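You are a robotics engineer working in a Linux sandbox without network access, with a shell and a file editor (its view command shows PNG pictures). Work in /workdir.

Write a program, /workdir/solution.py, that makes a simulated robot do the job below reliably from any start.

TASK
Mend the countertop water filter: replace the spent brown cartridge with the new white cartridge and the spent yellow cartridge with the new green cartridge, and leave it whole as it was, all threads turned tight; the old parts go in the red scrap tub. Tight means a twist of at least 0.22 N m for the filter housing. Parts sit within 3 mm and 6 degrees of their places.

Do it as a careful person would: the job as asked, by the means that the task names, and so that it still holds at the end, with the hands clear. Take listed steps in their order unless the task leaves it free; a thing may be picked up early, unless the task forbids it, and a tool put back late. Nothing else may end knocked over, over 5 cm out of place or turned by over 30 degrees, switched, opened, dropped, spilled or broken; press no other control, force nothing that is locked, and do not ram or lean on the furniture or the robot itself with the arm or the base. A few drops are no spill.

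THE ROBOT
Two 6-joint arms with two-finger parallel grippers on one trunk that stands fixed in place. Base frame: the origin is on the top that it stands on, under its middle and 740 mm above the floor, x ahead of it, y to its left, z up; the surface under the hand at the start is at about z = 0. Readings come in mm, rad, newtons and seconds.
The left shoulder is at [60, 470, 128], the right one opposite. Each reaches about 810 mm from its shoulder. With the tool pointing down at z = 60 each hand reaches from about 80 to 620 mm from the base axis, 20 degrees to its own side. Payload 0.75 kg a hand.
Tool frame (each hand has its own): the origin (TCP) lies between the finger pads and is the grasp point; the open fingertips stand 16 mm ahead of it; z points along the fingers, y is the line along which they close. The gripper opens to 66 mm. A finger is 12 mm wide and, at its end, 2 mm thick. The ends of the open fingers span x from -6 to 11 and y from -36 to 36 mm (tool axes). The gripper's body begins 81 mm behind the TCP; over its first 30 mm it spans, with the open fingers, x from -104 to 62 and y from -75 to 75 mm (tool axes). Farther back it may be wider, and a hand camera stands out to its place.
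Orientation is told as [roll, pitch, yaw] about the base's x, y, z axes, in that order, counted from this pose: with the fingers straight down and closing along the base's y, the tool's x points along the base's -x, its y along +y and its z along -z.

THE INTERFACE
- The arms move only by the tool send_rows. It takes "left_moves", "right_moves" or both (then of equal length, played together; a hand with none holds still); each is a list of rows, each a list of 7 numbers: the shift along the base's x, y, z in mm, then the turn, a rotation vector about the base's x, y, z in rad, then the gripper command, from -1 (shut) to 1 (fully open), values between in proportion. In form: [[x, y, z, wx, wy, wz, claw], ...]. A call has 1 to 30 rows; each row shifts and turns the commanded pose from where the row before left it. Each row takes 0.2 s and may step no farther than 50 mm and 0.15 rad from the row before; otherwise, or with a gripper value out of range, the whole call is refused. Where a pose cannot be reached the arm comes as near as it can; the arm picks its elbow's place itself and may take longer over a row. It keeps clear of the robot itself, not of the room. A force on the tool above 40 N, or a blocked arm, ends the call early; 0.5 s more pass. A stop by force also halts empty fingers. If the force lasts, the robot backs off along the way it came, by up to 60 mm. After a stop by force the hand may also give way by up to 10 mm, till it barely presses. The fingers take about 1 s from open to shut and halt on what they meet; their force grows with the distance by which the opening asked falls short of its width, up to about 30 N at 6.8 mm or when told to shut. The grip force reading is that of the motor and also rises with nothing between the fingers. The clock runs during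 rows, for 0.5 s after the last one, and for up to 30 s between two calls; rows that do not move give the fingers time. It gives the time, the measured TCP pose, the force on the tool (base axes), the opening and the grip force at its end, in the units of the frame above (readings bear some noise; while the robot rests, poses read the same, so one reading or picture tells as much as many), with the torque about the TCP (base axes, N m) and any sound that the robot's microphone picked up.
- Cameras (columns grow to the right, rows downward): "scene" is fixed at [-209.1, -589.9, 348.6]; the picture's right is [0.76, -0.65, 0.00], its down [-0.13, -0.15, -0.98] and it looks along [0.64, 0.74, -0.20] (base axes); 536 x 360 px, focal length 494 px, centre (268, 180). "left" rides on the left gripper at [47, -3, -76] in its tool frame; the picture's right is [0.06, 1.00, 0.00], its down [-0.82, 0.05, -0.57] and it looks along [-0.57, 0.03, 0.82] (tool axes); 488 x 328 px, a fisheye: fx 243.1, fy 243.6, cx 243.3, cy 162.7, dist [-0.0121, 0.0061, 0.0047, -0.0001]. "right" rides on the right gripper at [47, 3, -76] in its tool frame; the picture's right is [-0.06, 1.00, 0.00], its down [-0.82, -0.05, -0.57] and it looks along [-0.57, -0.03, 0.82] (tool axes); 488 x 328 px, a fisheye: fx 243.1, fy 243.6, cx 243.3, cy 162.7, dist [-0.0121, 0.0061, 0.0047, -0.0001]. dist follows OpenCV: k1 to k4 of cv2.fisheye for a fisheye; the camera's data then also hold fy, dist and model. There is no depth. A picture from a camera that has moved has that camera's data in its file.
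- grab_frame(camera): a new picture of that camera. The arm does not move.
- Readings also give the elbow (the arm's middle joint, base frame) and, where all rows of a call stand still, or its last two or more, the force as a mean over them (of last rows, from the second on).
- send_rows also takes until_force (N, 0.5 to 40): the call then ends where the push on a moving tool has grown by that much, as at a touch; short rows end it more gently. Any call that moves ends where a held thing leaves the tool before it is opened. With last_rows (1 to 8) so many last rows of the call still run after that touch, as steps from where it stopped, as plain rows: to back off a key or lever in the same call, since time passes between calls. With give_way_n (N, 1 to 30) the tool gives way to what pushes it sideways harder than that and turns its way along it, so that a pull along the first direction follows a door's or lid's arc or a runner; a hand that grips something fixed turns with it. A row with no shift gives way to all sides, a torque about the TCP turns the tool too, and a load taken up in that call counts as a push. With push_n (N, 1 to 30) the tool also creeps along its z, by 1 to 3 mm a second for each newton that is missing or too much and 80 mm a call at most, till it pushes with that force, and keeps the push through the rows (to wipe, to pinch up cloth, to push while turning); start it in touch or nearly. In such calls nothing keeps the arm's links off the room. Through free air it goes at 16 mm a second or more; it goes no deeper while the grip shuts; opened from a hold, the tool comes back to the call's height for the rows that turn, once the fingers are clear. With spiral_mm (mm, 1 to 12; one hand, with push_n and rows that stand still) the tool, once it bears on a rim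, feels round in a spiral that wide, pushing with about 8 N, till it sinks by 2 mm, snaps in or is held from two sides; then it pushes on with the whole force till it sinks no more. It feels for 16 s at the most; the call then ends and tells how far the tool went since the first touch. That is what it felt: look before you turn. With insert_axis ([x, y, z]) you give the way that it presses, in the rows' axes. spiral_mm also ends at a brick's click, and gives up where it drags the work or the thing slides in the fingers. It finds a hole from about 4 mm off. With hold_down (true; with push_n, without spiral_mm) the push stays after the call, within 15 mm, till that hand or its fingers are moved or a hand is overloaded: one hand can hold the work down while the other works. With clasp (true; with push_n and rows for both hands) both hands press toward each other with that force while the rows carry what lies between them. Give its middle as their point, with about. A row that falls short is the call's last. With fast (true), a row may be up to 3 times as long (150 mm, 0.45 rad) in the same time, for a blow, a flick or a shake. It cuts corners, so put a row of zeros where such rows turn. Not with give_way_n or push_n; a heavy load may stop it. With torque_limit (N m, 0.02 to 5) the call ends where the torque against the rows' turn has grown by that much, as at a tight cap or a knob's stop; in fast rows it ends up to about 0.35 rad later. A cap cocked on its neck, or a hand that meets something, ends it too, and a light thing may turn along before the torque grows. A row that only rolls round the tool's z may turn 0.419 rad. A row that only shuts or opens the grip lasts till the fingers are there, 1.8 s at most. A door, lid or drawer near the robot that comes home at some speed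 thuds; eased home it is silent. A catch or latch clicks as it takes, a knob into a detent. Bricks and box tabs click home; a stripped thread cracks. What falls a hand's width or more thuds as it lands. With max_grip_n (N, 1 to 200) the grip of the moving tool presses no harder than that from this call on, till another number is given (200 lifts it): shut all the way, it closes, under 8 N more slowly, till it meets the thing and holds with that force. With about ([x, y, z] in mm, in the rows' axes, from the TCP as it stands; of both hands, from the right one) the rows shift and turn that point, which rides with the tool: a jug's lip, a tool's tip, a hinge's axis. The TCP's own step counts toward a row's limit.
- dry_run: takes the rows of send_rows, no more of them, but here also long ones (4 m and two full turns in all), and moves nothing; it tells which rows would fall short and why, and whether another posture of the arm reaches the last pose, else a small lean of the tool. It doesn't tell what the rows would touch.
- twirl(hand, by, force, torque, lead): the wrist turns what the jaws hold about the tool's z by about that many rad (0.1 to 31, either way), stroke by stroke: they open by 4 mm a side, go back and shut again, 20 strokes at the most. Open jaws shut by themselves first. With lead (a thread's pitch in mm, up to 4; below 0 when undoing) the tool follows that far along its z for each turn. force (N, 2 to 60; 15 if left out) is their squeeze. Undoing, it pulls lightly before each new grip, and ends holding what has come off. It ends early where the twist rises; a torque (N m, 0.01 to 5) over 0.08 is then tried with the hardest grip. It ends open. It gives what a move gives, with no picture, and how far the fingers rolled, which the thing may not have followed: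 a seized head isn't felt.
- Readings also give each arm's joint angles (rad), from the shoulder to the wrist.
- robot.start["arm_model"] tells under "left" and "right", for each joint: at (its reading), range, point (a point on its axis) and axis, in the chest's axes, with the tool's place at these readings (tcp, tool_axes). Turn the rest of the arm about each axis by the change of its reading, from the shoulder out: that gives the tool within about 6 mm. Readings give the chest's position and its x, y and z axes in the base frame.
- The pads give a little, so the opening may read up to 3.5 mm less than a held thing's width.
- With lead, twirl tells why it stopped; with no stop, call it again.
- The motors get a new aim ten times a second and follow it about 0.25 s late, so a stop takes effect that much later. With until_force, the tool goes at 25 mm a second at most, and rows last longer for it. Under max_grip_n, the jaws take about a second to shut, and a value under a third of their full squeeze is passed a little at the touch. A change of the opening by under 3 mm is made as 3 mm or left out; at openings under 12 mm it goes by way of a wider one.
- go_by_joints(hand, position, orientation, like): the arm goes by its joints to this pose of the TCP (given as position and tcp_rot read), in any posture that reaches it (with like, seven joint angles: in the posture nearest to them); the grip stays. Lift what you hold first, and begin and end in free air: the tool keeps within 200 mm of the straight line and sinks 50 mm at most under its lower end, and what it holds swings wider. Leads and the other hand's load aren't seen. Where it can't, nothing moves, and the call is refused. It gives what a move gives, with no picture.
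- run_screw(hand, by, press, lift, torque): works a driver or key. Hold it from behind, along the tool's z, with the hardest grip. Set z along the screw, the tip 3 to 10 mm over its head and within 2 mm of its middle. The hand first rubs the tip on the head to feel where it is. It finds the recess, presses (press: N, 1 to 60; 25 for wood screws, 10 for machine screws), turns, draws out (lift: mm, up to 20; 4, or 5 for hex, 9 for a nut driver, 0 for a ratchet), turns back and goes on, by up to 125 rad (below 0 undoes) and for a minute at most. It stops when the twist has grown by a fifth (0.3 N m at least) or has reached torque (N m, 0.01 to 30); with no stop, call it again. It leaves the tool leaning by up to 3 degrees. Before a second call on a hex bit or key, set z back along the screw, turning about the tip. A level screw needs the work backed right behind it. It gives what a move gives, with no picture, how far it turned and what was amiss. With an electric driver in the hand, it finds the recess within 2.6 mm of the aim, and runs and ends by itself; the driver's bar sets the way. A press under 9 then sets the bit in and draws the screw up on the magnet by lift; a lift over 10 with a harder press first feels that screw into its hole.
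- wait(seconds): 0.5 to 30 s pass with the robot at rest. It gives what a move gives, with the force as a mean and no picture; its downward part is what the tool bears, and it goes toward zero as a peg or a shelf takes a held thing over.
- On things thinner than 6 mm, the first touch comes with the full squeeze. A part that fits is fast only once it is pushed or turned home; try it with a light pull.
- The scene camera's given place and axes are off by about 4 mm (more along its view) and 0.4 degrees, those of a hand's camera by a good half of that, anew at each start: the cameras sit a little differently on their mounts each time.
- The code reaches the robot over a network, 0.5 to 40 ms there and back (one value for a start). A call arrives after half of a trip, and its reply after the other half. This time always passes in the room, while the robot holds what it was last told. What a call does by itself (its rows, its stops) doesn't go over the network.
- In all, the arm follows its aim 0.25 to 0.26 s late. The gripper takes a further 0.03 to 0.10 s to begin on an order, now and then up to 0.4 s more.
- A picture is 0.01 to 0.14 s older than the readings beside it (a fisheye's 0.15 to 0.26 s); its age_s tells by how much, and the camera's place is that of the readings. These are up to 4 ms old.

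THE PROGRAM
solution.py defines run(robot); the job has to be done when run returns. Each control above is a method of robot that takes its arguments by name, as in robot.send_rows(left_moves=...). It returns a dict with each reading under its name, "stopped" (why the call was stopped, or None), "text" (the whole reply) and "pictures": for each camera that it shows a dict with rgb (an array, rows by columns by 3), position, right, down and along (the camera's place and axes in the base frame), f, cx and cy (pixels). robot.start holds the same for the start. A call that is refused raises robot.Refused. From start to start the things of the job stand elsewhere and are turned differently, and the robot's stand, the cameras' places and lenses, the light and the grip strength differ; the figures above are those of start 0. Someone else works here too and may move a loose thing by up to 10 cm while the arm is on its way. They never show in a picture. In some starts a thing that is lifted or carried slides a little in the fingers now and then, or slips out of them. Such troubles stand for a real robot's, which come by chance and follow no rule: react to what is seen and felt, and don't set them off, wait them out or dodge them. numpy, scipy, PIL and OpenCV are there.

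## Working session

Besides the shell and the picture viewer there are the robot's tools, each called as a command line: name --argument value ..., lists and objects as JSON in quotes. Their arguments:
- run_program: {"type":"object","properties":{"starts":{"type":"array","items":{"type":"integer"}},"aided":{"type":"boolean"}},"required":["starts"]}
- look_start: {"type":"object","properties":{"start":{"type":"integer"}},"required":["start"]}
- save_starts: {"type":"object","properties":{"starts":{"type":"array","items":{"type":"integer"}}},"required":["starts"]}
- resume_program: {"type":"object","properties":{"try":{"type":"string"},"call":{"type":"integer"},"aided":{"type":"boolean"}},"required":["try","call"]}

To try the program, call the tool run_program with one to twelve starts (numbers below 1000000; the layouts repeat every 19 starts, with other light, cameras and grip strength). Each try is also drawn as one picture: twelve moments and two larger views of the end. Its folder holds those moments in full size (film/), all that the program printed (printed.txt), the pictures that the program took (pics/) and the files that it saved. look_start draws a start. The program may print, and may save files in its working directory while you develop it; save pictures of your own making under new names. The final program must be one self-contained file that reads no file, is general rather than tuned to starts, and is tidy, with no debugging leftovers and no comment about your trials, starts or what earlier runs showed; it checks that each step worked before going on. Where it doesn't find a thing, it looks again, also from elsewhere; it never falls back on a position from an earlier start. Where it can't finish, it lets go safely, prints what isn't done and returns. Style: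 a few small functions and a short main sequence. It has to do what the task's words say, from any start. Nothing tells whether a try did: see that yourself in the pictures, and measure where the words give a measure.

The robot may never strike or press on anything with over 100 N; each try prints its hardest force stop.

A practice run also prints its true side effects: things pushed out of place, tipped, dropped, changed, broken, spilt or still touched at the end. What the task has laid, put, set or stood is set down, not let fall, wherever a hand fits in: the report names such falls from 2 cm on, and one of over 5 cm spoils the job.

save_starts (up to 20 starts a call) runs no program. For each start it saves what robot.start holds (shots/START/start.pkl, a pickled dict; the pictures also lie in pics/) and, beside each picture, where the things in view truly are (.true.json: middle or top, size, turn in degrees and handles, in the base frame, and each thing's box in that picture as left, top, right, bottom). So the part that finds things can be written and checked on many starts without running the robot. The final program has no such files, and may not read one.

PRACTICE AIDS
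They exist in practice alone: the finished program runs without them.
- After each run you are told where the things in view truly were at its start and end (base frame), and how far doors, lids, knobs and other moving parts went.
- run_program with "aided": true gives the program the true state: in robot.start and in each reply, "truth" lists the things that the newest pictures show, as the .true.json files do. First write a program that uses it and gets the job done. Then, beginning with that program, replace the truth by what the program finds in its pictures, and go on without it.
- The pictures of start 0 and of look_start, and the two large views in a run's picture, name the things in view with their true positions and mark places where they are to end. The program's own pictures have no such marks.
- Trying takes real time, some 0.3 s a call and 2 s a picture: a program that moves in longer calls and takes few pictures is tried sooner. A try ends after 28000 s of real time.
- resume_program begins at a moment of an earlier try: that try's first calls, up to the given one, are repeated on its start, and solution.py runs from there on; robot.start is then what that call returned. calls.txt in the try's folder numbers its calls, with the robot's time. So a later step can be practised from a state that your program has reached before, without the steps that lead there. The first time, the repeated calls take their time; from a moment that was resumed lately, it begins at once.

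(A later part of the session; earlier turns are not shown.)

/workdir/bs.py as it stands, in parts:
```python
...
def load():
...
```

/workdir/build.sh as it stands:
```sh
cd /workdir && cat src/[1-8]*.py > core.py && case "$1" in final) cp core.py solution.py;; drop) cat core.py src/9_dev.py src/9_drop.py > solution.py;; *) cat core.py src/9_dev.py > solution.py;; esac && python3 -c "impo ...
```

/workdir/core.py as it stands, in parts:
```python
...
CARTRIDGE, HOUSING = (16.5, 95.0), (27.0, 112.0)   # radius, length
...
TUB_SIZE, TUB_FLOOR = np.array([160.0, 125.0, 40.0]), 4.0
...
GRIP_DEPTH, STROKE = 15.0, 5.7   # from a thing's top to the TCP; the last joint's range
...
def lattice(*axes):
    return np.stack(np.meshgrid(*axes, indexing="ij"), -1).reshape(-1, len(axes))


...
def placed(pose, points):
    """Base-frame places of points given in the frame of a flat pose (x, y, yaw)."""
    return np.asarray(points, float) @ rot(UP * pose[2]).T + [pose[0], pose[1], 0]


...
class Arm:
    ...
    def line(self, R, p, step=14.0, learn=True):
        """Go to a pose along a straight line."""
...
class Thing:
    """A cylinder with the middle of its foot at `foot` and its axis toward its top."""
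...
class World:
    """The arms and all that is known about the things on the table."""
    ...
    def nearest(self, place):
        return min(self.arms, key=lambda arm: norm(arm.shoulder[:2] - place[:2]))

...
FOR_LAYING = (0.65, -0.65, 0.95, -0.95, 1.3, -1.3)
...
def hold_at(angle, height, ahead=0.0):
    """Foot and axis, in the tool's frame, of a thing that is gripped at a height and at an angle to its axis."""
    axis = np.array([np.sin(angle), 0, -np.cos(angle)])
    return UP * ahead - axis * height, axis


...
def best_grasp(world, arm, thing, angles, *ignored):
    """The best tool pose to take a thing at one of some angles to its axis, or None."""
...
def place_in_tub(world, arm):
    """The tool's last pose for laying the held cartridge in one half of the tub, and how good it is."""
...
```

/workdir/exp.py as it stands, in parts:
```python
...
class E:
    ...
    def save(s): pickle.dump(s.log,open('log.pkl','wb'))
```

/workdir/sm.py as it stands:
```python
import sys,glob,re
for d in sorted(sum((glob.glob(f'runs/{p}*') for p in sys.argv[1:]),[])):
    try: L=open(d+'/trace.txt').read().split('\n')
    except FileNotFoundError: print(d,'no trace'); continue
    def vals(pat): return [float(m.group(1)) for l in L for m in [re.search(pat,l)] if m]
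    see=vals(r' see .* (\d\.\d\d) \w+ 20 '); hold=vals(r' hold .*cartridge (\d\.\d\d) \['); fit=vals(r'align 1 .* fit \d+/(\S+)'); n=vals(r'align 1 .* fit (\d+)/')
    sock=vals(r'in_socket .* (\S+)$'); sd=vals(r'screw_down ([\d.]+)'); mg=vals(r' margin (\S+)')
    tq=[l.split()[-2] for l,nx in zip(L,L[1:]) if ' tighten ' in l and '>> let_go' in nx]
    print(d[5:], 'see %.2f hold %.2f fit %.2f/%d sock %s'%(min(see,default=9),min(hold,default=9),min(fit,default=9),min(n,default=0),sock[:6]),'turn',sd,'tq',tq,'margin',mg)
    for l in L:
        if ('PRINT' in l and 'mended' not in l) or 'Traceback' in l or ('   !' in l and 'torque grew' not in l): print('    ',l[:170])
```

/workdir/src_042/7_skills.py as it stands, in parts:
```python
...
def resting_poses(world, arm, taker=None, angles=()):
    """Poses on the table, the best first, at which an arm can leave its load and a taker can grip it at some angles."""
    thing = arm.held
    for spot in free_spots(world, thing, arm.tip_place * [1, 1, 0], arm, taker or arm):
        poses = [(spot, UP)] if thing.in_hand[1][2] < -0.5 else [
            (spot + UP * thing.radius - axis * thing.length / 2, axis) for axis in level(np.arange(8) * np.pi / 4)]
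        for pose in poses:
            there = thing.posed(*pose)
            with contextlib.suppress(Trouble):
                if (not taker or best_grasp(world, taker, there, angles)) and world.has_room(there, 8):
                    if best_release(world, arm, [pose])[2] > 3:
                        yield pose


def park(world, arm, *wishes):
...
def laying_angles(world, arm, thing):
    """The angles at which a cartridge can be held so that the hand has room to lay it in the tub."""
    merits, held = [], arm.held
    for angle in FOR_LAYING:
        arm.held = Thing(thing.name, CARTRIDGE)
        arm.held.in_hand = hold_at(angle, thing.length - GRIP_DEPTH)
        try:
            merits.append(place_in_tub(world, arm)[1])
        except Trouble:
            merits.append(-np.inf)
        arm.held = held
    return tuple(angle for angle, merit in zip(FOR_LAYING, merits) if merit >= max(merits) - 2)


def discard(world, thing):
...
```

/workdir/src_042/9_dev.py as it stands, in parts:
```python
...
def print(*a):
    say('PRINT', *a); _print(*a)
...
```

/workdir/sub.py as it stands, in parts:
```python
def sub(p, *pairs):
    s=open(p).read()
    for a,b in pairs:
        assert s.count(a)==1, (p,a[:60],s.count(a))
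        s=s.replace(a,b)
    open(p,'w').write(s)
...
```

```bash
cd /workdir && sh build.sh final && grep -c SHIFT solution.py; grep -n "SHIFT tub" runs/044_start132/trace.txt; awk '/SHIFT tub/{f=1} f' runs/044_start132/trace.txt | grep -E "PRINT|>> (pick|park|discard)|hold|see |choose" | awk '/choose/{c++; next} {if (c) print "   choose x" c; c=0; print}' | cut -c1-140 | head -75
```

```text
1641 core.py
2
340:[328 t=532] PRINT SHIFT tub [66.  64.6  0. ]
[328 t=532] PRINT SHIFT tub [66.  64.6  0. ]
[328 t=532] >> discard yellow cartridge
   choose x9
[328 t=532] >> pick right yellow cartridge
   choose x1
[340 t=547]     hold yellow cartridge 0.80 [-1.2 -0.2 80.8] 0.3 gap 30.5 
[340 t=547] >> park right
   choose x103
[345 t=560]     hold yellow cartridge 0.83 [-1.3 -0.1 81.1] 0.3 gap 30.5 
[354 t=571]     see yellow cartridge 0.82 standing 20 [128.5  61.7   0. ]
   choose x2
[354 t=571] >> pick left yellow cartridge
   choose x1
[354 t=571] PRINT SHIFT yellow cartridge [ 1.  66.9  0. ]
   choose x1
[361 t=588]     see yellow cartridge 0.01 standing 20 [ 95.5 110.2   0. ]
[361 t=588] PRINT Mishap: the yellow cartridge isn't where it was
[383 t=606]     see yellow cartridge 0.83 standing 170 [128.7  62.6   0. ]
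[383 t=606] >> discard yellow cartridge
   choose x8
[383 t=606] >> pick left yellow cartridge
   choose x1
[388 t=622]     see yellow cartridge 0.82 standing 20 [129.   62.2   0. ]
[397 t=632]     hold yellow cartridge 0.83 [ 0.4  0.3 79.4] -0.0 gap 30.5 
[397 t=632] >> park left
   choose x103
[399 t=636]     hold yellow cartridge 0.83 [ 0.1  0.3 79.6] 0.1 gap 30.5 
[407 t=647]     see yellow cartridge 0.82 standing 20 [129.7  59.1   0. ]
   choose x2
[407 t=647] >> pick left yellow cartridge
   choose x1
[409 t=648]     see yellow cartridge 0.83 standing 20 [129.7  58.8   0. ]
[417 t=657]     hold yellow cartridge 0.83 [-0.3 -0.3 79.4] -0.0 gap 30.5 
[417 t=657] >> park left
   choose x103
[419 t=662]     hold yellow cartridge 0.84 [-0.5 -0.2 79.5] 0.0 gap 30.5 
[428 t=673]     see yellow cartridge 0.82 standing 20 [130.3  59.4   0. ]
   choose x2
[428 t=673] >> pick left yellow cartridge
   choose x1
[430 t=674]     see yellow cartridge 0.83 standing 20 [130.5  59.6   0. ]
[436 t=681]     hold yellow cartridge 0.84 [ 0.6 -0.2 77.8] 0.1 gap 30.5 
[436 t=681] >> park left
   choose x103
[438 t=685]     hold yellow cartridge 0.84 [ 0.5 -0.2 77.9] 0.1 gap 30.5 
[447 t=696]     see yellow cartridge 0.83 standing 20 [129.8  60.4   0. ]
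   choose x2
[447 t=696] >> pick left yellow cartridge
   choose x1
[449 t=697]     see yellow cartridge 0.82 standing 20 [129.7  60.9   0. ]
[455 t=704]     hold yellow cartridge 0.83 [-0.7 -0.4 79.6] 0.6 gap 30.5 
[455 t=704] >> park left
   choose x103
[457 t=708]     hold yellow cartridge 0.84 [-0.8 -0.4 79.7] 0.7 gap 30.5 
[466 t=719]     see yellow cartridge 0.82 standing 20 [127.7  58.8   0. ]
   choose x2
[466 t=719] >> pick left yellow cartridge
   choose x1
[468 t=720]     see yellow cartridge 0.83 standing 20 [127.5  59.2   0. ]
[474 t=727]     hold yellow cartridge 0.84 [-1.6 -0.1 78.9] 0.9 gap 30.5 
[474 t=727] >> park left
   choose x103
[476 t=731]     hold yellow cartridge 0.84 [-1.9 -0.  79.1] 1.0 gap 30.5 
[484 t=741]     see yellow cartridge 0.83 standing 20 [128.2  58.8   0. ]
   choose x2
[484 t=741] >> pick left yellow cartridge
   choose x1
[486 t=742]     see yellow cartridge 0.81 standing 20 [128.1  59.    0. ]
[494 t=751]     hold yellow cartridge 0.83 [-1.2  0.4 81.2] 0.5 gap 30.5 
[494 t=751] PRINT Mishap: the left hand can't get at the yellow cartridge
[495 t=753] >> discard yellow cartridge
   choose x6
[495 t=753] >> park left
   choose x103
[497 t=757]     hold yellow cartridge 0.84 [-1.6  0.3 81.5] 0.6 gap 30.5 
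```

```bash
cd /workdir && cat > t50.py <<'E'
import pickle, numpy as np, core as S
from core import *
np.set_printoptions(precision=1, suppress=True)
st, L, SN = pickle.load(open('runs/044_start132/log.pkl', 'rb'))
class Rb: start = st; Refused = Exception
w = World(Rb); snap = [x for x in SN if x['call'] <= 383][-1]
w.filter, w.tub, w.back = snap['filter'], snap['tub'], snap['back']
for t in (*w.housings.values(), *w.cartridges.values()): t.foot, t.axis, t.socket, t.in_hand, t.lost, t.rise = snap['things'][t.name]
for a, c in zip(w.arms, snap['cal']): a.calibration = c.copy()
arm, thing = w.arms[0], w.cartridges['yellow']
print('tub', w.tub, 'back', w.back)
def merits():
    out = []
    for angle in FOR_LAYING:
        arm.held = Thing(thing.name, CARTRIDGE); arm.held.in_hand = hold_at(angle, thing.length - GRIP_DEPTH)
        try: out.append(place_in_tub(w, arm)[1])
        except Trouble: out.append(-np.inf)
        arm.held = None
    return np.array(out)
print(FOR_LAYING)
print('graspable here', [best_grasp(w, arm, thing, (a,)) is not None for a in FOR_LAYING])
true, brown = w.tub - [66, 64.6, 0], w.cartridges['brown'].foot - [66, 64.6, 0]
for d in ([66, 64.6], [0, 0], [70, 0], [100, 0], [0, 100], [70, -30], [-70, 70]):
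    d = np.r_[d, 0]; w.tub = true + d; w.cartridges['brown'].foot = brown + d
    back = w.back; m1 = merits()
    w.back = max(back, placed(w.tub, lattice([-0.5, 0.5], [-0.5, 0.5], [0]) * TUB_SIZE)[:, 0].max() + 10); m2 = merits(); w.back = back
    print(d, m1, '| with back', m2)
E
python3 t50.py
```

```text
tub [452.  290.6   1.4] back 477.07588775126817
(0.65, -0.65, 0.95, -0.95, 1.3, -1.3)
graspable here [True, True, True, True, False, False]
[66.  64.6  0. ] [ -inf  -inf  -inf  -inf -44.2  -inf] | with back [12. 12. 12. 12. 12. 12.]
[0 0 0] [12.   0.8 12.  12.  12.  12. ] | with back [12.   0.8 12.  12.  12.  12. ]
[70  0  0] [ -inf  -inf  -inf  -inf -48.2  -inf] | with back [12. 12. 12. 12. 12. 12.]
[100   0   0] [-inf -inf -inf -inf -inf -inf] | with back [12. 12. 12. 12. 12. 12.]
[  0 100   0] [12. 12. 12. 12. 12. 12.] | with back [12. 12. 12. 12. 12. 12.]
[ 70 -30   0] [ -inf  -inf  -inf  -inf -48.2  -inf] | with back [12. 12. 12. 12. 12. 12.]
[-70  70   0] [12. 12. 12. 12. 12. 12.] | with back [12. 12. 12. 12. 12. 12.]
```

```bash
cd /workdir && cat > t51.py <<'E'
import pickle, glob, numpy as np
from core import *
np.set_printoptions(precision=0, suppress=True)
for f in sorted(glob.glob('runs/03[47]_*/log.pkl') + glob.glob('runs/043_*/log.pkl')):
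    st, L, SN = pickle.load(open(f, 'rb'))
    class Rb: start = st; Refused = Exception
    w = World(Rb); line = []
    for snap in [x for x in SN if x['kind'] == 'discard'][:3]:
        w.filter, w.tub, w.back = snap['filter'], snap['tub'], snap['back']
        for t in (*w.housings.values(), *w.cartridges.values()): t.foot, t.axis, t.socket, t.in_hand, t.lost, t.rise = snap['things'][t.name]
        for a, c in zip(w.arms, snap['cal']): a.calibration = c.copy()
        arm = w.nearest(w.tub); out = []
        for angle in FOR_LAYING:
            arm.held = Thing('x', CARTRIDGE); arm.held.in_hand = hold_at(angle, 80)
            try: out.append(place_in_tub(w, arm)[1])
            except Trouble: out.append(-np.inf)
            arm.held = None
        out = np.array(out)
        if out[:4].max() < out.max() - 0.5 or out.max() < 5: line.append(str(out))
    if line: print(f[5:18], *line)
print('done')
E
python3 t51.py
```

```text
034_start101/ [4. 4. 4. 4. 4. 4.]
done
```

```bash
cd /workdir && python3 - <<'E'
from sub import *
sub('src/7_skills.py', ('''    merits, held = [], arm.held
''', '''    merits, held = dict.fromkeys(FOR_LAYING, -np.inf), arm.held
'''), ('''        try:
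            merits.append(place_in_tub(world, arm)[1])
        except Trouble:
            merits.append(-np.inf)
        arm.held = held
    return tuple(angle for angle, merit in zip(FOR_LAYING, merits) if merit >= max(merits) - 2)
''', '''        with contextlib.suppress(Trouble):
            merits[angle] = place_in_tub(world, arm)[1]
        arm.held = held
    best = max(merits[angle] for angle in FOR_LAYING if abs(angle) < 1)   # wider ones put the hand on the table
    return tuple(angle for angle in FOR_LAYING if merits[angle] >= best - 2)
'''))
E
sh build.sh final; python3 sm.py 044 | grep "^044" | cut -c1-150
grep -A14 "SHIFT housing of the brown" runs/044_start133/trace.txt | grep -E "SHIFT|see|hold|grip" | cut -c1-140
echo; awk '/held thing left the tool/{f=1} f' runs/044_start135/trace.txt | grep -E "PRINT|>> |screw_down|find_loose|in_socket" | head -16 | cut -c1-150;  grep -B9 "! send_rows stopped in row 14" runs/044_start135/trace.txt | cut -c1-150
```

```text
1640 core.py
044_start131 see 0.01 hold 0.63 fit 0.85/71 sock [0.11, 0.7, 0.34, 0.03, 0.05, 0.77] turn [18.04, 18.07] tq ['0.77', '0.79'] margin []
044_start132 see 0.01 hold 0.64 fit 0.86/73 sock [0.11, 0.72, 0.36, 0.09] turn [18.06] tq ['0.58'] margin []
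044_start133 see 0.01 hold 0.15 fit 0.69/36 sock [0.04, 0.13, 0.72, 0.03, 0.82, 0.39] turn [17.95, 18.05] tq ['0.87', '0.88'] margin []
044_start134 see 0.04 hold 0.62 fit 0.84/56 sock [0.06, -0.02, 0.79, 0.37, 0.04, 0.81] turn [18.08, 18.03] tq ['0.83', '0.83'] margin []
044_start135 see 0.01 hold 0.69 fit 0.84/75 sock [0.01, 0.69, 0.37, 0.09, 0.04, 0.8] turn [18.03, 19.01, 18.13] tq ['0.83', '0.84'] margin []
044_start136 see 0.05 hold 0.67 fit 0.89/74 sock [0.08, 0.74, 0.42, 0.07, 0.05, 0.79] turn [18.11, 18.05] tq ['0.95', '0.84'] margin []
[282 t=442] PRINT SHIFT housing of the brown cartridge [-7.8 44.4  0. ]
[283 t=444]        grip l 1 p [351.2  66.9 178.8] tip z 178.8  F [-1.7, 3.1, -4.9] T [-0.06, -0.11, 0.07] j6 0.96 gap 65.9 
[286 t=448]     see housing of the brown cartridge 0.72 standing 20 [202.  144.3   0. ]
[291 t=455]        grip l 1 p [201.9 144.   94.1] tip z 94.1  F [-0.3, -3.0, 4.3] T [0.14, -0.02, 0.08] j6 1.18 gap 53.1 
[294 t=458]     hold housing of the brown cartridge 0.74 [ 1.6 -0.6 93.9] -0.8 gap 53.1 

[329 t=532] PRINT Mishap: the right arm was stopped: stopped in row 14 (right hand): the held thing left the tool; the commanded pose is now the measu
[329 t=532] >> recover 
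[329 t=532] >> let_go right
[332 t=537] >> open_housing right yellow
[362 t=641]     screw_down 19.01
[362 t=641] >> take_off right housing of the yellow cartridge
[381 t=686] >> park right
[391 t=711] >> let_go right
[396 t=716] >> discard yellow cartridge
[396 t=716] >> pick right yellow cartridge
[407 t=730] >> park right
[415 t=751] >> let_go right
[420 t=756] >> pick left yellow cartridge
[420 t=756] PRINT SHIFT yellow cartridge [-72.9  21.4   0. ]
[428 t=776] PRINT Mishap: the yellow cartridge isn't where it was
[428 t=776] >> recover 
[320 t=508]        roll r 1 p [ 204.4 -155.9  142.7] tip z 142.7  F [-2.9, -3.8, -2.9] T [0.26, -0.09, -0.17] j6 -2.85 gap 52.6 True
[321 t=509]        grip r 1 p [ 204.1 -155.8  143.2] tip z 143.2  F [-2.2, -4.0, -2.7] T [0.08, -0.11, -0.12] j6 -2.85 gap 65.6 
[322 t=513]        roll r 1 p [ 203.8 -156.2  143.2] tip z 143.2  F [-0.5, -3.2, -2.0] T [-0.01, 0.05, 0.06] j6 2.83 gap 65.6 True
[323 t=514]        grip r 1 p [ 203.7 -156.4  143.8] tip z 143.8  F [-3.4, -7.5, 0.0] T [0.25, -0.31, -0.07] j6 2.84 gap 52.8 
[324 t=518]        roll r 1 p [ 203.4 -156.4  146.1] tip z 146.1  F [-2.9, -5.5, -3.0] T [0.33, 0.01, -0.22] j6 -2.85 gap 52.8 True
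[325 t=519]        grip r 1 p [ 203.4 -156.4  146.1] tip z 146.1  F [-2.4, -3.8, -1.7] T [0.09, -0.09, -0.14] j6 -2.85 gap 66.0 
[326 t=523]        roll r 1 p [ 203.9 -156.1  147.2] tip z 147.2  F [-1.6, -4.4, -2.3] T [0.1, -0.02, 0.1] j6 2.83 gap 66.0 True
[327 t=525]        grip r 1 p [ 203.8 -156.2  146.8] tip z 146.8  F [-2.2, -7.4, -0.5] T [0.15, -0.24, 0.12] j6 2.83 gap 52.6 
[328 t=528]        roll r 1 p [ 203.3 -155.2  149.2] tip z 149.2  F [-1.7, -2.0, -1.9] T [-0.04, -0.03, -0.11] j6 -2.85 gap 52.6 True
[329 t=532]    ! send_rows stopped in row 14 (right hand): the held thing left the tool; the commanded pose is now the measured one stopped in row 14 
```

```bash
cd /workdir && sh build.sh final && cmp core.py solution.py && python3 -c "import solution" && grep -cE "DEV TAIL|pickle|truth|_trace" solution.py; awk 'length > 120' solution.py | wc -l; cp solution.py final_045.py; md5sum solution.py
```

```text
1640 core.py
0
0
4b2caa0316d0bf3fc791ce57c757bbcf  solution.py
```

run_program --starts '[137,138,139,140,141,142,143,144,145,146]'

```text
start 137: the program ran to its end; ended at 835 s after 495 calls; force stops 0; side effects: none; picture: runs/045_start137/film.png
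truly, at the start (base frame, mm): red seal middle [300.0, 15.0, 40.0], turned -90.0 degrees; white cartridge middle [158.0, -83.0, 48.0], turned -156.0 degrees; red seal middle [300.0, -70.0, 40.0], turned -90.0 degrees; black cartridge middle [300.0, -70.0, 86.0], turned -90.0 degrees; red seal middle [300.0, -155.0, 40.0], turned -90.0 degrees; green cartridge middle [153.0, 7.0, 48.0], turned 91.0 degrees; filter housing middle [300.0, 15.0, 98.0], turned -90.0 degrees; filter housing middle [300.0, -70.0, 98.0], turned -90.0 degrees; filter housing middle [300.0, -155.0, 98.0], turned -90.0 degrees; filter spout middle [300.0, -264.0, 125.0], turned -90.0 degrees; spent brown cartridge middle [300.0, 15.0, 86.0], turned -90.0 degrees; spent yellow cartridge middle [300.0, -155.0, 86.0], turned -90.0 degrees; red scrap tub top [335.0, 236.0, 4.0], turned -68.0 degrees; seal board middle [440.0, -240.0, 13.0], turned -90.0 degrees; red scrap tub middle [335.0, 236.0, 20.0], turned -68.0 degrees; filter base middle [300.0, -91.0, 30.0], turned -90.0 degrees
truly, at the end (base frame, mm): red seal middle [299.0, 15.0, 40.0], turned -90.0 degrees; white cartridge middle [299.0, 15.0, 86.0], turned -71.0 degrees; red seal middle [300.0, -70.0, 40.0], turned -90.0 degrees; black cartridge middle [300.0, -70.0, 86.0], turned -90.0 degrees; red seal middle [300.0, -155.0, 40.0], turned -90.0 degrees; green cartridge middle [299.0, -155.0, 86.0], turned 92.0 degrees; filter housing middle [299.0, 15.0, 98.0], turned 23.0 degrees; filter housing middle [300.0, -70.0, 98.0], turned -90.0 degrees; filter housing middle [300.0, -155.0, 98.0], turned -92.0 degrees; filter spout middle [300.0, -265.0, 125.0], turned -90.0 degrees; spent brown cartridge middle [355.0, 248.0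, 20.0], turned 17.0 degrees; spent yellow cartridge middle [319.0, 229.0, 20.0], turned -159.0 degrees; red scrap tub top [336.0, 236.0, 4.0], turned -68.0 degrees; red scrap tub middle [336.0, 236.0, 20.0], turned -68.0 degrees; seal board middle [440.0, -240.0, 13.0], turned -90.0 degrees; filter base middle [300.0, -91.0, 30.0], turned -90.0 degrees
Mishap: the white cartridge isn't where it was
The filter is mended.

start 138: the program ran to its end; ended at 704 s after 424 calls; force stops 0; side effects: none; picture: runs/045_start138/film.png
truly, at the start (base frame, mm): red seal middle [300.0, 15.0, 40.0], turned -90.0 degrees; white cartridge middle [161.0, -61.0, 48.0], turned -161.0 degrees; red seal middle [300.0, -70.0, 40.0], turned -90.0 degrees; black cartridge middle [300.0, -70.0, 86.0], turned -90.0 degrees; red seal middle [300.0, -155.0, 40.0], turned -90.0 degrees; green cartridge middle [197.0, -158.0, 48.0], turned -63.0 degrees; filter housing middle [300.0, 15.0, 98.0], turned -90.0 degrees; filter housing middle [300.0, -70.0, 98.0], turned -90.0 degrees; filter housing middle [300.0, -155.0, 98.0], turned -90.0 degrees; filter spout middle [300.0, -265.0, 125.0], turned -90.0 degrees; spent brown cartridge middle [300.0, 15.0, 86.0], turned -90.0 degrees; spent yellow cartridge middle [300.0, -155.0, 86.0], turned -90.0 degrees; red scrap tub top [252.0, 234.0, 4.0], turned -91.0 degrees; filter base middle [300.0, -91.0, 30.0], turned -90.0 degrees; red scrap tub middle [252.0, 234.0, 20.0], turned -91.0 degrees; leaflet middle [576.0, 137.0, 133.0], turned -88.0 degrees
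truly, at the end (base frame, mm): red seal middle [300.0, 13.0, 40.0], turned -90.0 degrees; white cartridge middle [301.0, 13.0, 86.0], turned 124.0 degrees; red seal middle [300.0, -72.0, 40.0], turned -90.0 degrees; black cartridge middle [300.0, -72.0, 86.0], turned -90.0 degrees; red seal middle [299.0, -157.0, 40.0], turned -91.0 degrees; green cartridge middle [299.0, -156.0, 86.0], turned -18.0 degrees; filter housing middle [300.0, 13.0, 98.0], turned 26.0 degrees; filter housing middle [300.0, -72.0, 98.0], turned -90.0 degrees; filter housing middle [299.0, -157.0, 98.0], turned -84.0 degrees; filter spout middle [298.0, -266.0, 125.0], turned -90.0 degrees; spent brown cartridge middle [277.0, 231.0, 20.0], turned -5.0 degrees; spent yellow cartridge middle [232.0, 230.0, 20.0], turned 0.0 degrees; red scrap tub top [252.0, 234.0, 4.0], turned -91.0 degrees; red scrap tub middle [252.0, 234.0, 20.0], turned -91.0 degrees; seal board middle [440.0, -240.0, 13.0], turned -90.0 degrees; filter base middle [299.0, -93.0, 30.0], turned -90.0 degrees
The filter is mended.

start 139: the program ran to its end; ended at 714 s after 432 calls; force stops 0; side effects: none; picture: runs/045_start139/film.png
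truly, at the start (base frame, mm): red seal middle [250.0, 115.0, 40.0], turned -90.0 degrees; white cartridge middle [32.0, 309.0, 48.0], turned 117.0 degrees; red seal middle [250.0, 30.0, 40.0], turned -90.0 degrees; black cartridge middle [250.0, 30.0, 86.0], turned -90.0 degrees; red seal middle [250.0, -55.0, 40.0], turned -90.0 degrees; green cartridge middle [122.0, 221.0, 48.0], turned 103.0 degrees; filter housing middle [250.0, 115.0, 98.0], turned -90.0 degrees; filter housing middle [250.0, 30.0, 98.0], turned -90.0 degrees; filter housing middle [250.0, -55.0, 98.0], turned -90.0 degrees; filter spout middle [250.0, -165.0, 125.0], turned -90.0 degrees; spent brown cartridge middle [250.0, 115.0, 86.0], turned -90.0 degrees; spent yellow cartridge middle [250.0, -55.0, 86.0], turned -90.0 degrees; red scrap tub top [318.0, 311.0, 4.0], turned -72.0 degrees; seal board middle [390.0, -140.0, 13.0], turned -90.0 degrees; filter base middle [250.0, 9.0, 30.0], turned -90.0 degrees; red scrap tub middle [318.0, 311.0, 20.0], turned -72.0 degrees
truly, at the end (base frame, mm): red seal middle [250.0, 115.0, 40.0], turned -90.0 degrees; white cartridge middle [250.0, 115.0, 86.0], turned 57.0 degrees; red seal middle [250.0, 30.0, 40.0], turned -90.0 degrees; black cartridge middle [250.0, 30.0, 86.0], turned -90.0 degrees; red seal middle [250.0, -55.0, 40.0], turned -90.0 degrees; green cartridge middle [249.0, -56.0, 86.0], turned 89.0 degrees; filter housing middle [250.0, 115.0, 98.0], turned 15.0 degrees; filter housing middle [250.0, 30.0, 98.0], turned -90.0 degrees; filter housing middle [250.0, -55.0, 98.0], turned -105.0 degrees; filter spout middle [250.0, -165.0, 125.0], turned -90.0 degrees; spent brown cartridge middle [345.0, 321.0, 20.0],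 turned 14.0 degrees; spent yellow cartridge middle [305.0, 311.0, 20.0], turned 20.0 degrees; red scrap tub middle [320.0, 313.0, 20.0], turned -73.0 degrees; seal board middle [390.0, -140.0, 13.0], turned -90.0 degrees
The filter is mended.

start 140: the program ran to its end; ended at 779 s after 455 calls; force stops 0; side effects: none; picture: runs/045_start140/film.png
truly, at the start (base frame, mm): red seal middle [200.0, 15.0, 40.0], turned -90.0 degrees; white cartridge middle [189.0, 258.0, 48.0], turned 174.0 degrees; red seal middle [200.0, -70.0, 40.0], turned -90.0 degrees; black cartridge middle [200.0, -70.0, 86.0], turned -90.0 degrees; red seal middle [200.0, -155.0, 40.0], turned -90.0 degrees; green cartridge middle [94.0, 132.0, 48.0], turned 170.0 degrees; filter housing middle [200.0, 15.0, 98.0], turned -90.0 degrees; filter housing middle [200.0, -70.0, 98.0], turned -90.0 degrees; filter housing middle [200.0, -155.0, 98.0], turned -90.0 degrees; filter spout middle [200.0, -265.0, 125.0], turned -90.0 degrees; spent brown cartridge middle [200.0, 15.0, 86.0], turned -90.0 degrees; spent yellow cartridge middle [200.0, -155.0, 86.0], turned -90.0 degrees; red scrap tub top [303.0, 225.0, 4.0], turned -89.0 degrees; leaflet middle [504.0, 39.0, 133.0], turned -90.0 degrees; seal board middle [340.0, -240.0, 13.0], turned -90.0 degrees; red scrap tub middle [303.0, 225.0, 20.0], turned -89.0 degrees
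truly, at the end (base frame, mm): red seal middle [200.0, 15.0, 40.0], turned -90.0 degrees; white cartridge middle [200.0, 14.0, 86.0], turned 174.0 degrees; red seal middle [200.0, -70.0, 40.0], turned -90.0 degrees; black cartridge middle [200.0, -70.0, 86.0], turned -90.0 degrees; red seal middle [200.0, -155.0, 40.0], turned -90.0 degrees; green cartridge middle [200.0, -156.0, 86.0], turned 155.0 degrees; filter housing middle [200.0, 15.0, 98.0], turned 34.0 degrees; filter housing middle [200.0, -70.0, 98.0], turned -90.0 degrees; filter housing middle [200.0, -155.0, 98.0], turned -105.0 degrees; filter spout middle [200.0, -265.0, 125.0], turned -90.0 degrees; spent brown cartridge middle [263.0, 232.0, 20.0], turned 0.0 degrees; spent yellow cartridge middle [304.0, 238.0, 20.0], turned -12.0 degrees; red scrap tub top [303.0, 226.0, 4.0], turned -88.0 degrees; red scrap tub middle [303.0, 226.0, 20.0], turned -88.0 degrees; seal board middle [340.0, -240.0, 13.0], turned -90.0 degrees; filter base middle [200.0, -91.0, 30.0], turned -90.0 degrees
Mishap: the left arm was stopped: stopped in row 14 (left hand): the held thing left the tool; the commanded pose is now the measured one
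The filter is mended.

start 141: the program ran to its end; ended at 721 s after 419 calls; force stops 0; side effects: none; picture: runs/045_start141/film.png
truly, at the start (base frame, mm): red seal middle [250.0, 115.0, 40.0], turned -90.0 degrees; white cartridge middle [56.0, 112.0, 48.0], turned -65.0 degrees; red seal middle [250.0, 30.0, 40.0], turned -90.0 degrees; black cartridge middle [250.0, 30.0, 86.0], turned -90.0 degrees; red seal middle [250.0, -55.0, 40.0], turned -90.0 degrees; green cartridge middle [130.0, 305.0, 48.0], turned -124.0 degrees; filter housing middle [250.0, 115.0, 98.0], turned -90.0 degrees; filter housing middle [250.0, 30.0, 98.0], turned -90.0 degrees; filter housing middle [250.0, -55.0, 98.0], turned -90.0 degrees; filter spout middle [250.0, -165.0, 125.0], turned -90.0 degrees; spent brown cartridge middle [250.0, 115.0, 86.0], turned -90.0 degrees; spent yellow cartridge middle [250.0, -55.0, 86.0], turned -90.0 degrees; red scrap tub top [281.0, 319.0, 4.0], turned -75.0 degrees; leaflet middle [489.0, 240.0, 133.0], turned -90.0 degrees; seal board middle [390.0, -140.0, 13.0], turned -90.0 degrees; red scrap tub middle [281.0, 319.0, 20.0], turned -75.0 degrees
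truly, at the end (base frame, mm): red seal middle [250.0, 113.0, 40.0], turned -90.0 degrees; white cartridge middle [250.0, 114.0, 86.0], turned -95.0 degrees; red seal middle [249.0, 28.0, 40.0], turned -90.0 degrees; black cartridge middle [249.0, 28.0, 86.0], turned -90.0 degrees; red seal middle [249.0, -57.0, 40.0], turned -90.0 degrees; green cartridge middle [249.0, -56.0, 86.0], turned 85.0 degrees; filter housing middle [250.0, 113.0, 98.0], turned 26.0 degrees; filter housing middle [249.0, 28.0, 98.0], turned -90.0 degrees; filter housing middle [249.0, -57.0, 98.0], turned -100.0 degrees; filter spout middle [248.0, -166.0, 125.0], turned -90.0 degrees; spent brown cartridge middle [253.0, 305.0, 21.0], turned 18.0 degrees; spent yellow cartridge middle [303.0, 325.0, 21.0], turned 16.0 degrees; red scrap tub middle [281.0, 319.0, 20.0], turned -75.0 degrees; leaflet middle [489.0, 240.0, 133.0], turned -90.0 degrees; seal board middle [390.0, -140.0, 13.0], turned -90.0 degrees
The filter is mended.

start 142: the program ran to its end; ended at 696 s after 411 calls; force stops 0; side effects: none; picture: runs/045_start142/film.png
truly, at the start (base frame, mm): red seal middle [300.0, 15.0, 40.0], turned -90.0 degrees; white cartridge middle [117.0, 273.0, 48.0], turned -3.0 degrees; red seal middle [300.0, -70.0, 40.0], turned -90.0 degrees; black cartridge middle [300.0, -70.0, 86.0], turned -90.0 degrees; red seal middle [300.0, -155.0, 40.0], turned -90.0 degrees; green cartridge middle [207.0, 203.0, 48.0], turned 79.0 degrees; filter housing middle [300.0, 15.0, 98.0], turned -90.0 degrees; filter housing middle [300.0, -70.0, 98.0], turned -90.0 degrees; filter housing middle [300.0, -155.0, 98.0], turned -90.0 degrees; filter spout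 middle [300.0, -265.0, 125.0], turned -90.0 degrees; spent brown cartridge middle [300.0, 15.0, 86.0], turned -90.0 degrees; spent yellow cartridge middle [300.0, -155.0, 86.0], turned -90.0 degrees; red scrap tub top [343.0, 214.0, 4.0], turned -97.0 degrees; filter base middle [300.0, -91.0, 30.0], turned -90.0 degrees; red scrap tub middle [343.0, 214.0, 20.0], turned -97.0 degrees; leaflet middle [569.0, 149.0, 133.0], turned -101.0 degrees
truly, at the end (base frame, mm): red seal middle [299.0, 14.0, 40.0], turned -90.0 degrees; white cartridge middle [298.0, 15.0, 86.0], turned -18.0 degrees; red seal middle [299.0, -71.0, 40.0], turned -90.0 degrees; black cartridge middle [299.0, -71.0, 86.0], turned -90.0 degrees; red seal middle [299.0, -156.0, 40.0], turned -90.0 degrees; green cartridge middle [299.0, -155.0, 86.0], turned 94.0 degrees; filter housing middle [299.0, 14.0, 98.0], turned 27.0 degrees; filter housing middle [299.0, -71.0, 98.0], turned -90.0 degrees; filter housing middle [299.0, -156.0, 98.0], turned -88.0 degrees; filter spout middle [299.0, -265.0, 125.0], turned -90.0 degrees; spent brown cartridge middle [318.0, 224.0, 20.0], turned -6.0 degrees; spent yellow cartridge middle [359.0, 212.0, 20.0], turned 174.0 degrees; red scrap tub middle [342.0, 216.0, 20.0], turned -96.0 degrees; seal board middle [440.0, -240.0, 13.0], turned -90.0 degrees; filter base middle [299.0, -92.0, 30.0], turned -90.0 degrees
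The filter is mended.

start 143: the program ran to its end; ended at 726 s after 454 calls; force stops 0; side effects: none; picture: runs/045_start143/film.png
truly, at the start (base frame, mm): red seal middle [300.0, 15.0, 40.0], turned -90.0 degrees; white cartridge middle [79.0, 61.0, 48.0], turned 50.0 degrees; red seal middle [300.0, -70.0, 40.0], turned -90.0 degrees; black cartridge middle [300.0, -70.0, 86.0], turned -90.0 degrees; red seal middle [300.0, -155.0, 40.0], turned -90.0 degrees; green cartridge middle [136.0, 136.0, 48.0], turned -40.0 degrees; filter housing middle [300.0, 15.0, 98.0], turned -90.0 degrees; filter housing middle [300.0, -70.0, 98.0], turned -90.0 degrees; filter housing middle [300.0, -155.0, 98.0], turned -90.0 degrees; filter spout middle [300.0, -265.0, 125.0], turned -90.0 degrees; spent brown cartridge middle [300.0, 15.0, 86.0], turned -90.0 degrees; spent yellow cartridge middle [300.0, -155.0, 86.0], turned -90.0 degrees; red scrap tub top [307.0, 211.0, 4.0], turned -85.0 degrees; red scrap tub middle [307.0, 211.0, 20.0], turned -85.0 degrees; leaflet middle [549.0, 154.0, 133.0], turned -90.0 degrees; filter base middle [300.0, -91.0, 30.0], turned -90.0 degrees
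truly, at the end (base frame, mm): red seal middle [300.0, 15.0, 40.0], turned -90.0 degrees; white cartridge middle [300.0, 15.0, 86.0], turned 20.0 degrees; red seal middle [300.0, -70.0, 40.0], turned -90.0 degrees; black cartridge middle [300.0, -70.0, 86.0], turned -90.0 degrees; red seal middle [300.0, -155.0, 40.0], turned -90.0 degrees; green cartridge middle [300.0, -156.0, 86.0], turned -23.0 degrees; filter housing middle [300.0, 15.0, 98.0], turned -50.0 degrees; filter housing middle [300.0, -70.0, 98.0], turned -90.0 degrees; filter housing middle [300.0, -155.0, 107.0], turned -3.0 degrees; filter spout middle [300.0, -264.0, 125.0], turned -90.0 degrees; spent brown cartridge middle [329.0, 211.0, 20.0], turned 2.0 degrees; spent yellow cartridge middle [289.0, 210.0, 21.0], turned 6.0 degrees; red scrap tub top [308.0, 211.0, 4.0], turned -85.0 degrees; red scrap tub middle [308.0, 211.0, 20.0], turned -85.0 degrees; seal board middle [440.0, -240.0, 13.0], turned -90.0 degrees; filter base middle [300.0, -91.0, 30.0], turned -90.0 degrees
Mishap: the white cartridge doesn't go into its socket
Mishap: the right fingers don't get round the housing of the yellow cartridge
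Mishap: row 1 steps farther than a row can; nothing moved
Mishap: row 1 steps farther than a row can; nothing moved
Mishap: row 1 steps farther than a row can; nothing moved
Mishap: row 1 steps farther than a row can; nothing moved
Mishap: row 1 steps farther than a row can; nothing moved
Mishap: row 1 steps farther than a row can; nothing moved
Mishap: row 1 steps farther than a row can; nothing moved
Mishap: row 1 steps farther than a row can; nothing moved
Mishap: row 1 steps farther than a row can; nothing moved
Mishap: row 1 steps farther than a row can; nothing moved
Mishap: row 1 steps farther than a row can; nothing moved
Not done: screw the housing tight over the green cartridge

start 144: the program ran to its end; ended at 743 s after 434 calls; force stops 0; side effects: none; picture: runs/045_start144/film.png
truly, at the start (base frame, mm): red seal middle [300.0, 15.0, 40.0], turned -90.0 degrees; white cartridge middle [55.0, 131.0, 48.0], turned 120.0 degrees; red seal middle [300.0, -70.0, 40.0], turned -90.0 degrees; black cartridge middle [300.0, -70.0, 86.0], turned -90.0 degrees; red seal middle [300.0, -155.0, 40.0], turned -90.0 degrees; green cartridge middle [202.0, 193.0, 48.0], turned 34.0 degrees; filter housing middle [300.0, 15.0, 98.0], turned -90.0 degrees; filter housing middle [300.0, -70.0, 98.0], turned -90.0 degrees; filter housing middle [300.0, -155.0, 98.0], turned -90.0 degrees; filter spout middle [300.0, -264.0, 125.0], turned -90.0 degrees; spent brown cartridge middle [300.0, 15.0, 86.0], turned -90.0 degrees; spent yellow cartridge middle [300.0, -155.0, 86.0], turned -90.0 degrees; red scrap tub top [328.0, 207.0, 4.0], turned -84.0 degrees; seal board middle [440.0, -240.0, 13.0], turned -90.0 degrees; filter base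 middle [300.0, -91.0, 30.0], turned -90.0 degrees; red scrap tub middle [328.0, 207.0, 20.0], turned -84.0 degrees
truly, at the end (base frame, mm): red seal middle [298.0, 16.0, 40.0], turned -90.0 degrees; white cartridge middle [298.0, 15.0, 86.0], turned 135.0 degrees; red seal middle [299.0, -69.0, 40.0], turned -89.0 degrees; black cartridge middle [299.0, -69.0, 86.0], turned -89.0 degrees; red seal middle [299.0, -154.0, 40.0], turned -90.0 degrees; green cartridge middle [299.0, -155.0, 86.0], turned 49.0 degrees; filter housing middle [298.0, 16.0, 98.0], turned 23.0 degrees; filter housing middle [299.0, -69.0, 98.0], turned -89.0 degrees; filter housing middle [299.0, -154.0, 98.0], turned -86.0 degrees; filter spout middle [300.0, -264.0, 125.0], turned -89.0 degrees; spent brown cartridge middle [346.0, 210.0, 20.0], turned 0.0 degrees; spent yellow cartridge middle [309.0, 206.0, 21.0], turned -174.0 degrees; red scrap tub top [327.0, 207.0, 4.0], turned -84.0 degrees; red scrap tub middle [327.0, 207.0, 20.0], turned -84.0 degrees; seal board middle [440.0, -240.0, 13.0], turned -90.0 degrees; filter base middle [299.0, -90.0, 30.0], turned -89.0 degrees
The filter is mended.

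start 145: the program ran to its end; ended at 874 s after 501 calls; force stops 0; side effects: none; picture: runs/045_start145/film.png
truly, at the start (base frame, mm): red seal middle [200.0, 15.0, 40.0], turned -90.0 degrees; white cartridge middle [67.0, 223.0, 48.0], turned -97.0 degrees; red seal middle [200.0, -70.0, 40.0], turned -90.0 degrees; black cartridge middle [200.0, -70.0, 86.0], turned -90.0 degrees; red seal middle [200.0, -155.0, 40.0], turned -90.0 degrees; green cartridge middle [78.0, 43.0, 48.0], turned 63.0 degrees; filter housing middle [200.0, 15.0, 98.0], turned -90.0 degrees; filter housing middle [200.0, -70.0, 98.0], turned -90.0 degrees; filter housing middle [200.0, -155.0, 98.0], turned -90.0 degrees; filter spout middle [200.0, -265.0, 125.0], turned -90.0 degrees; spent brown cartridge middle [200.0, 15.0, 86.0], turned -90.0 degrees; spent yellow cartridge middle [200.0, -155.0, 86.0], turned -90.0 degrees; red scrap tub top [195.0, 235.0, 4.0], turned -75.0 degrees; seal board middle [340.0, -240.0, 13.0], turned -90.0 degrees; filter base middle [200.0, -91.0, 30.0], turned -90.0 degrees; leaflet middle [495.0, 2.0, 133.0], turned -90.0 degrees
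truly, at the end (base frame, mm): red seal middle [200.0, 15.0, 40.0], turned -90.0 degrees; white cartridge middle [200.0, 15.0, 86.0], turned -112.0 degrees; red seal middle [200.0, -70.0, 40.0], turned -90.0 degrees; black cartridge middle [200.0, -70.0, 86.0], turned -90.0 degrees; red seal middle [200.0, -155.0, 40.0], turned -90.0 degrees; green cartridge middle [199.0, -155.0, 86.0], turned 78.0 degrees; filter housing middle [200.0, 15.0, 98.0], turned 35.0 degrees; filter housing middle [200.0, -70.0, 98.0], turned -90.0 degrees; filter housing middle [200.0, -155.0, 98.0], turned -106.0 degrees; filter spout middle [200.0, -264.0, 125.0], turned -90.0 degrees; spent brown cartridge middle [210.0, 252.0, 20.0], turned 20.0 degrees; spent yellow cartridge middle [173.0, 225.0, 21.0], turned -163.0 degrees; red scrap tub top [195.0, 235.0, 4.0], turned -75.0 degrees; red scrap tub middle [195.0, 235.0, 20.0], turned -75.0 degrees; seal board middle [340.0, -240.0, 13.0], turned -90.0 degrees; filter base middle [200.0, -91.0, 30.0], turned -90.0 degrees
Mishap: the filter isn't where it was
Mishap: the filter isn't where it was
Mishap: the filter isn't where it was
The filter is mended.

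start 146: the program ran to its end; ended at 775 s after 460 calls; force stops 0; side effects: none; picture: runs/045_start146/film.png
truly, at the start (base frame, mm): red seal middle [200.0, 15.0, 40.0], turned -90.0 degrees; white cartridge middle [47.0, -85.0, 48.0], turned -126.0 degrees; red seal middle [200.0, -70.0, 40.0], turned -90.0 degrees; black cartridge middle [200.0, -70.0, 86.0], turned -90.0 degrees; red seal middle [200.0, -155.0, 40.0], turned -90.0 degrees; green cartridge middle [97.0, 135.0, 48.0], turned -121.0 degrees; filter housing middle [200.0, 15.0, 98.0], turned -90.0 degrees; filter housing middle [200.0, -70.0, 98.0], turned -90.0 degrees; filter housing middle [200.0, -155.0, 98.0], turned -90.0 degrees; filter spout middle [200.0, -264.0, 125.0], turned -90.0 degrees; spent brown cartridge middle [200.0, 15.0, 86.0], turned -90.0 degrees; spent yellow cartridge middle [200.0, -155.0, 86.0], turned -90.0 degrees; red scrap tub top [280.0, 198.0, 4.0], turned -101.0 degrees; seal board middle [340.0, -240.0, 13.0], turned -90.0 degrees; filter base middle [200.0, -91.0, 30.0], turned -90.0 degrees; red scrap tub middle [280.0, 198.0, 20.0], turned -101.0 degrees
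truly, at the end (base frame, mm): red seal middle [201.0, 15.0, 40.0], turned -90.0 degrees; white cartridge middle [201.0, 15.0, 86.0], turned -156.0 degrees; red seal middle [200.0, -70.0, 40.0], turned -90.0 degrees; black cartridge middle [200.0, -71.0, 86.0], turned -90.0 degrees; red seal middle [200.0, -155.0, 40.0], turned -90.0 degrees; green cartridge middle [200.0, -155.0, 86.0], turned -134.0 degrees; filter housing middle [201.0, 15.0, 98.0], turned 37.0 degrees; filter housing middle [200.0, -70.0, 98.0], turned -90.0 degrees; filter housing middle [200.0, -155.0, 98.0], turned -104.0 degrees; filter spout middle [200.0, -265.0, 125.0], turned -90.0 degrees; spent brown cartridge middle [247.0, 216.0, 20.0], turned -18.0 degrees; spent yellow cartridge middle [299.0, 194.0, 20.0], turned 168.0 degrees; red scrap tub top [280.0, 199.0, 4.0], turned -100.0 degrees; seal board middle [340.0, -240.0, 13.0], turned -90.0 degrees; red scrap tub middle [280.0, 199.0, 20.0], turned -100.0 degrees; filter base middle [200.0, -91.0, 30.0], turned -90.0 degrees
The filter is mended.
```

```bash
cd /workdir && md5sum solution.py && ls runs/045_start143 && ls runs/045_start143/pics | tail -6 && tail -62 runs/045_start143/calls.txt | awk '{printf "%s %s %s | ", $1, $2, $4} END {print ""}'
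```

```text
4b2caa0316d0bf3fc791ce57c757bbcf  solution.py
calls.txt
film
film.png
pics
printed.txt
solution.py
459_right.json
459_right.png
463_right.json
463_right.png
479_right.json
479_right.png
382 642.9 wait | 383 643.0 grab_frame | 384 644.7 send_rows | 385 645.6 send_rows | 386 646.6 send_rows | 387 647.5 send_rows | 388 648.5 send_rows | 389 649.6 send_rows | 390 650.7 send_rows | 391 651.9 send_rows | 392 653.0 send_rows | 393 654.1 send_rows | 394 655.3 send_rows | 395 656.4 send_rows | 396 657.4 send_rows | 397 658.5 send_rows | 398 660.4 send_rows | 399 661.5 wait | 400 661.5 grab_frame | 401 663.1 send_rows | 402 666.1 send_rows | 403 667.1 wait | 404 667.2 grab_frame | 405 668.7 send_rows | 406 670.2 send_rows | 407 671.2 send_rows | 408 672.5 send_rows | 409 674.3 send_rows | 410 675.3 wait | 411 675.3 grab_frame | 412 678.9 send_rows | 413 681.0 send_rows | 414 683.8 send_rows | 415 684.8 wait | 416 684.8 grab_frame | 417 686.3 send_rows | 418 688.9 send_rows | 419 689.9 wait | 420 689.9 grab_frame | 421 691.5 send_rows | 422 692.4 send_rows | 423 693.3 send_rows | 424 694.7 send_rows | 425 695.8 send_rows | 426 697.0 send_rows | 427 699.5 send_rows | 428 700.6 send_rows | 429 703.4 send_rows | 430 704.3 send_rows | 431 705.4 send_rows | 432 707.4 send_rows | 433 709.8 send_rows | 434 710.9 wait | 435 710.9 grab_frame | 436 712.1 send_rows | 437 713.6 send_rows | 438 714.6 send_rows | 439 715.5 send_rows | 440 717.5 send_rows | 441 721.2 send_rows | 442 725.1 send_rows | 443 726.0 send_rows | 
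```

View /workdir/runs/045_start143/film.png

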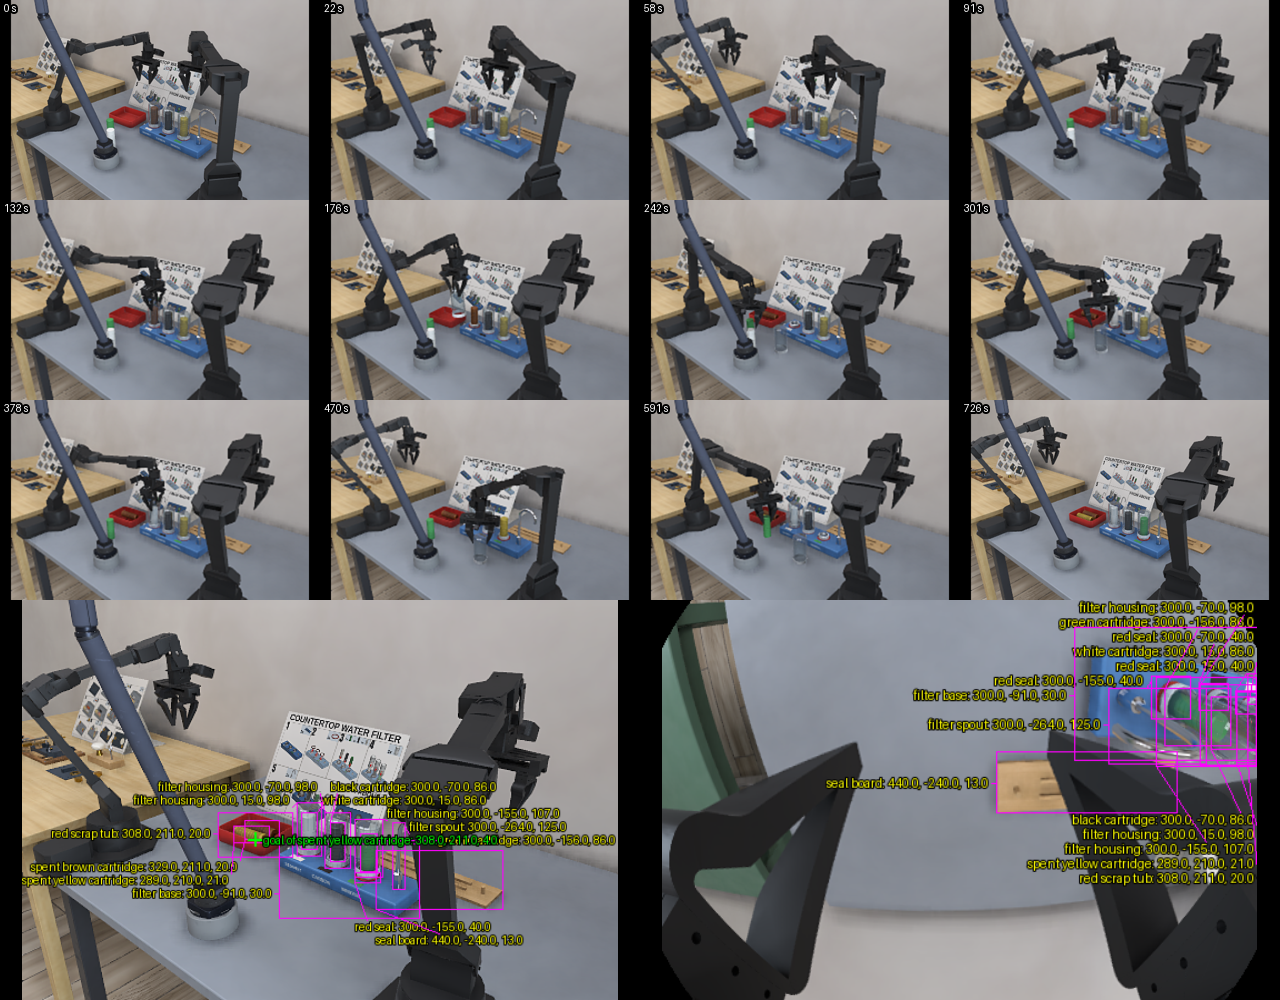

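```bash
cd /workdir && python3 - <<'E'
from PIL import Image
ims = [Image.open(f'runs/045_start143/pics/{n}_right.png') for n in (459, 463, 479)]
o = Image.new('RGB', (488 * 3, 328))
for i, m in enumerate(ims): o.paste(m, (488 * i, 0))
o.save('v/m.png')
E
cat > solution.py <<'E'
def run(robot):
    s = robot.start
    for k in s:
        if k.startswith('right_'): print(k, s[k])
    print(s['text'][:300].replace('\n', ' | ') if s['stopped'] else '')
    r = robot.grab_frame(camera='scene'); r = robot.grab_frame(camera='right')
    print([(t['centre'], t['tilt']) for t in r.get('truth', []) if 'housing' in t['name'] and 'centre' in t])
E
```

```text
(no output)
```

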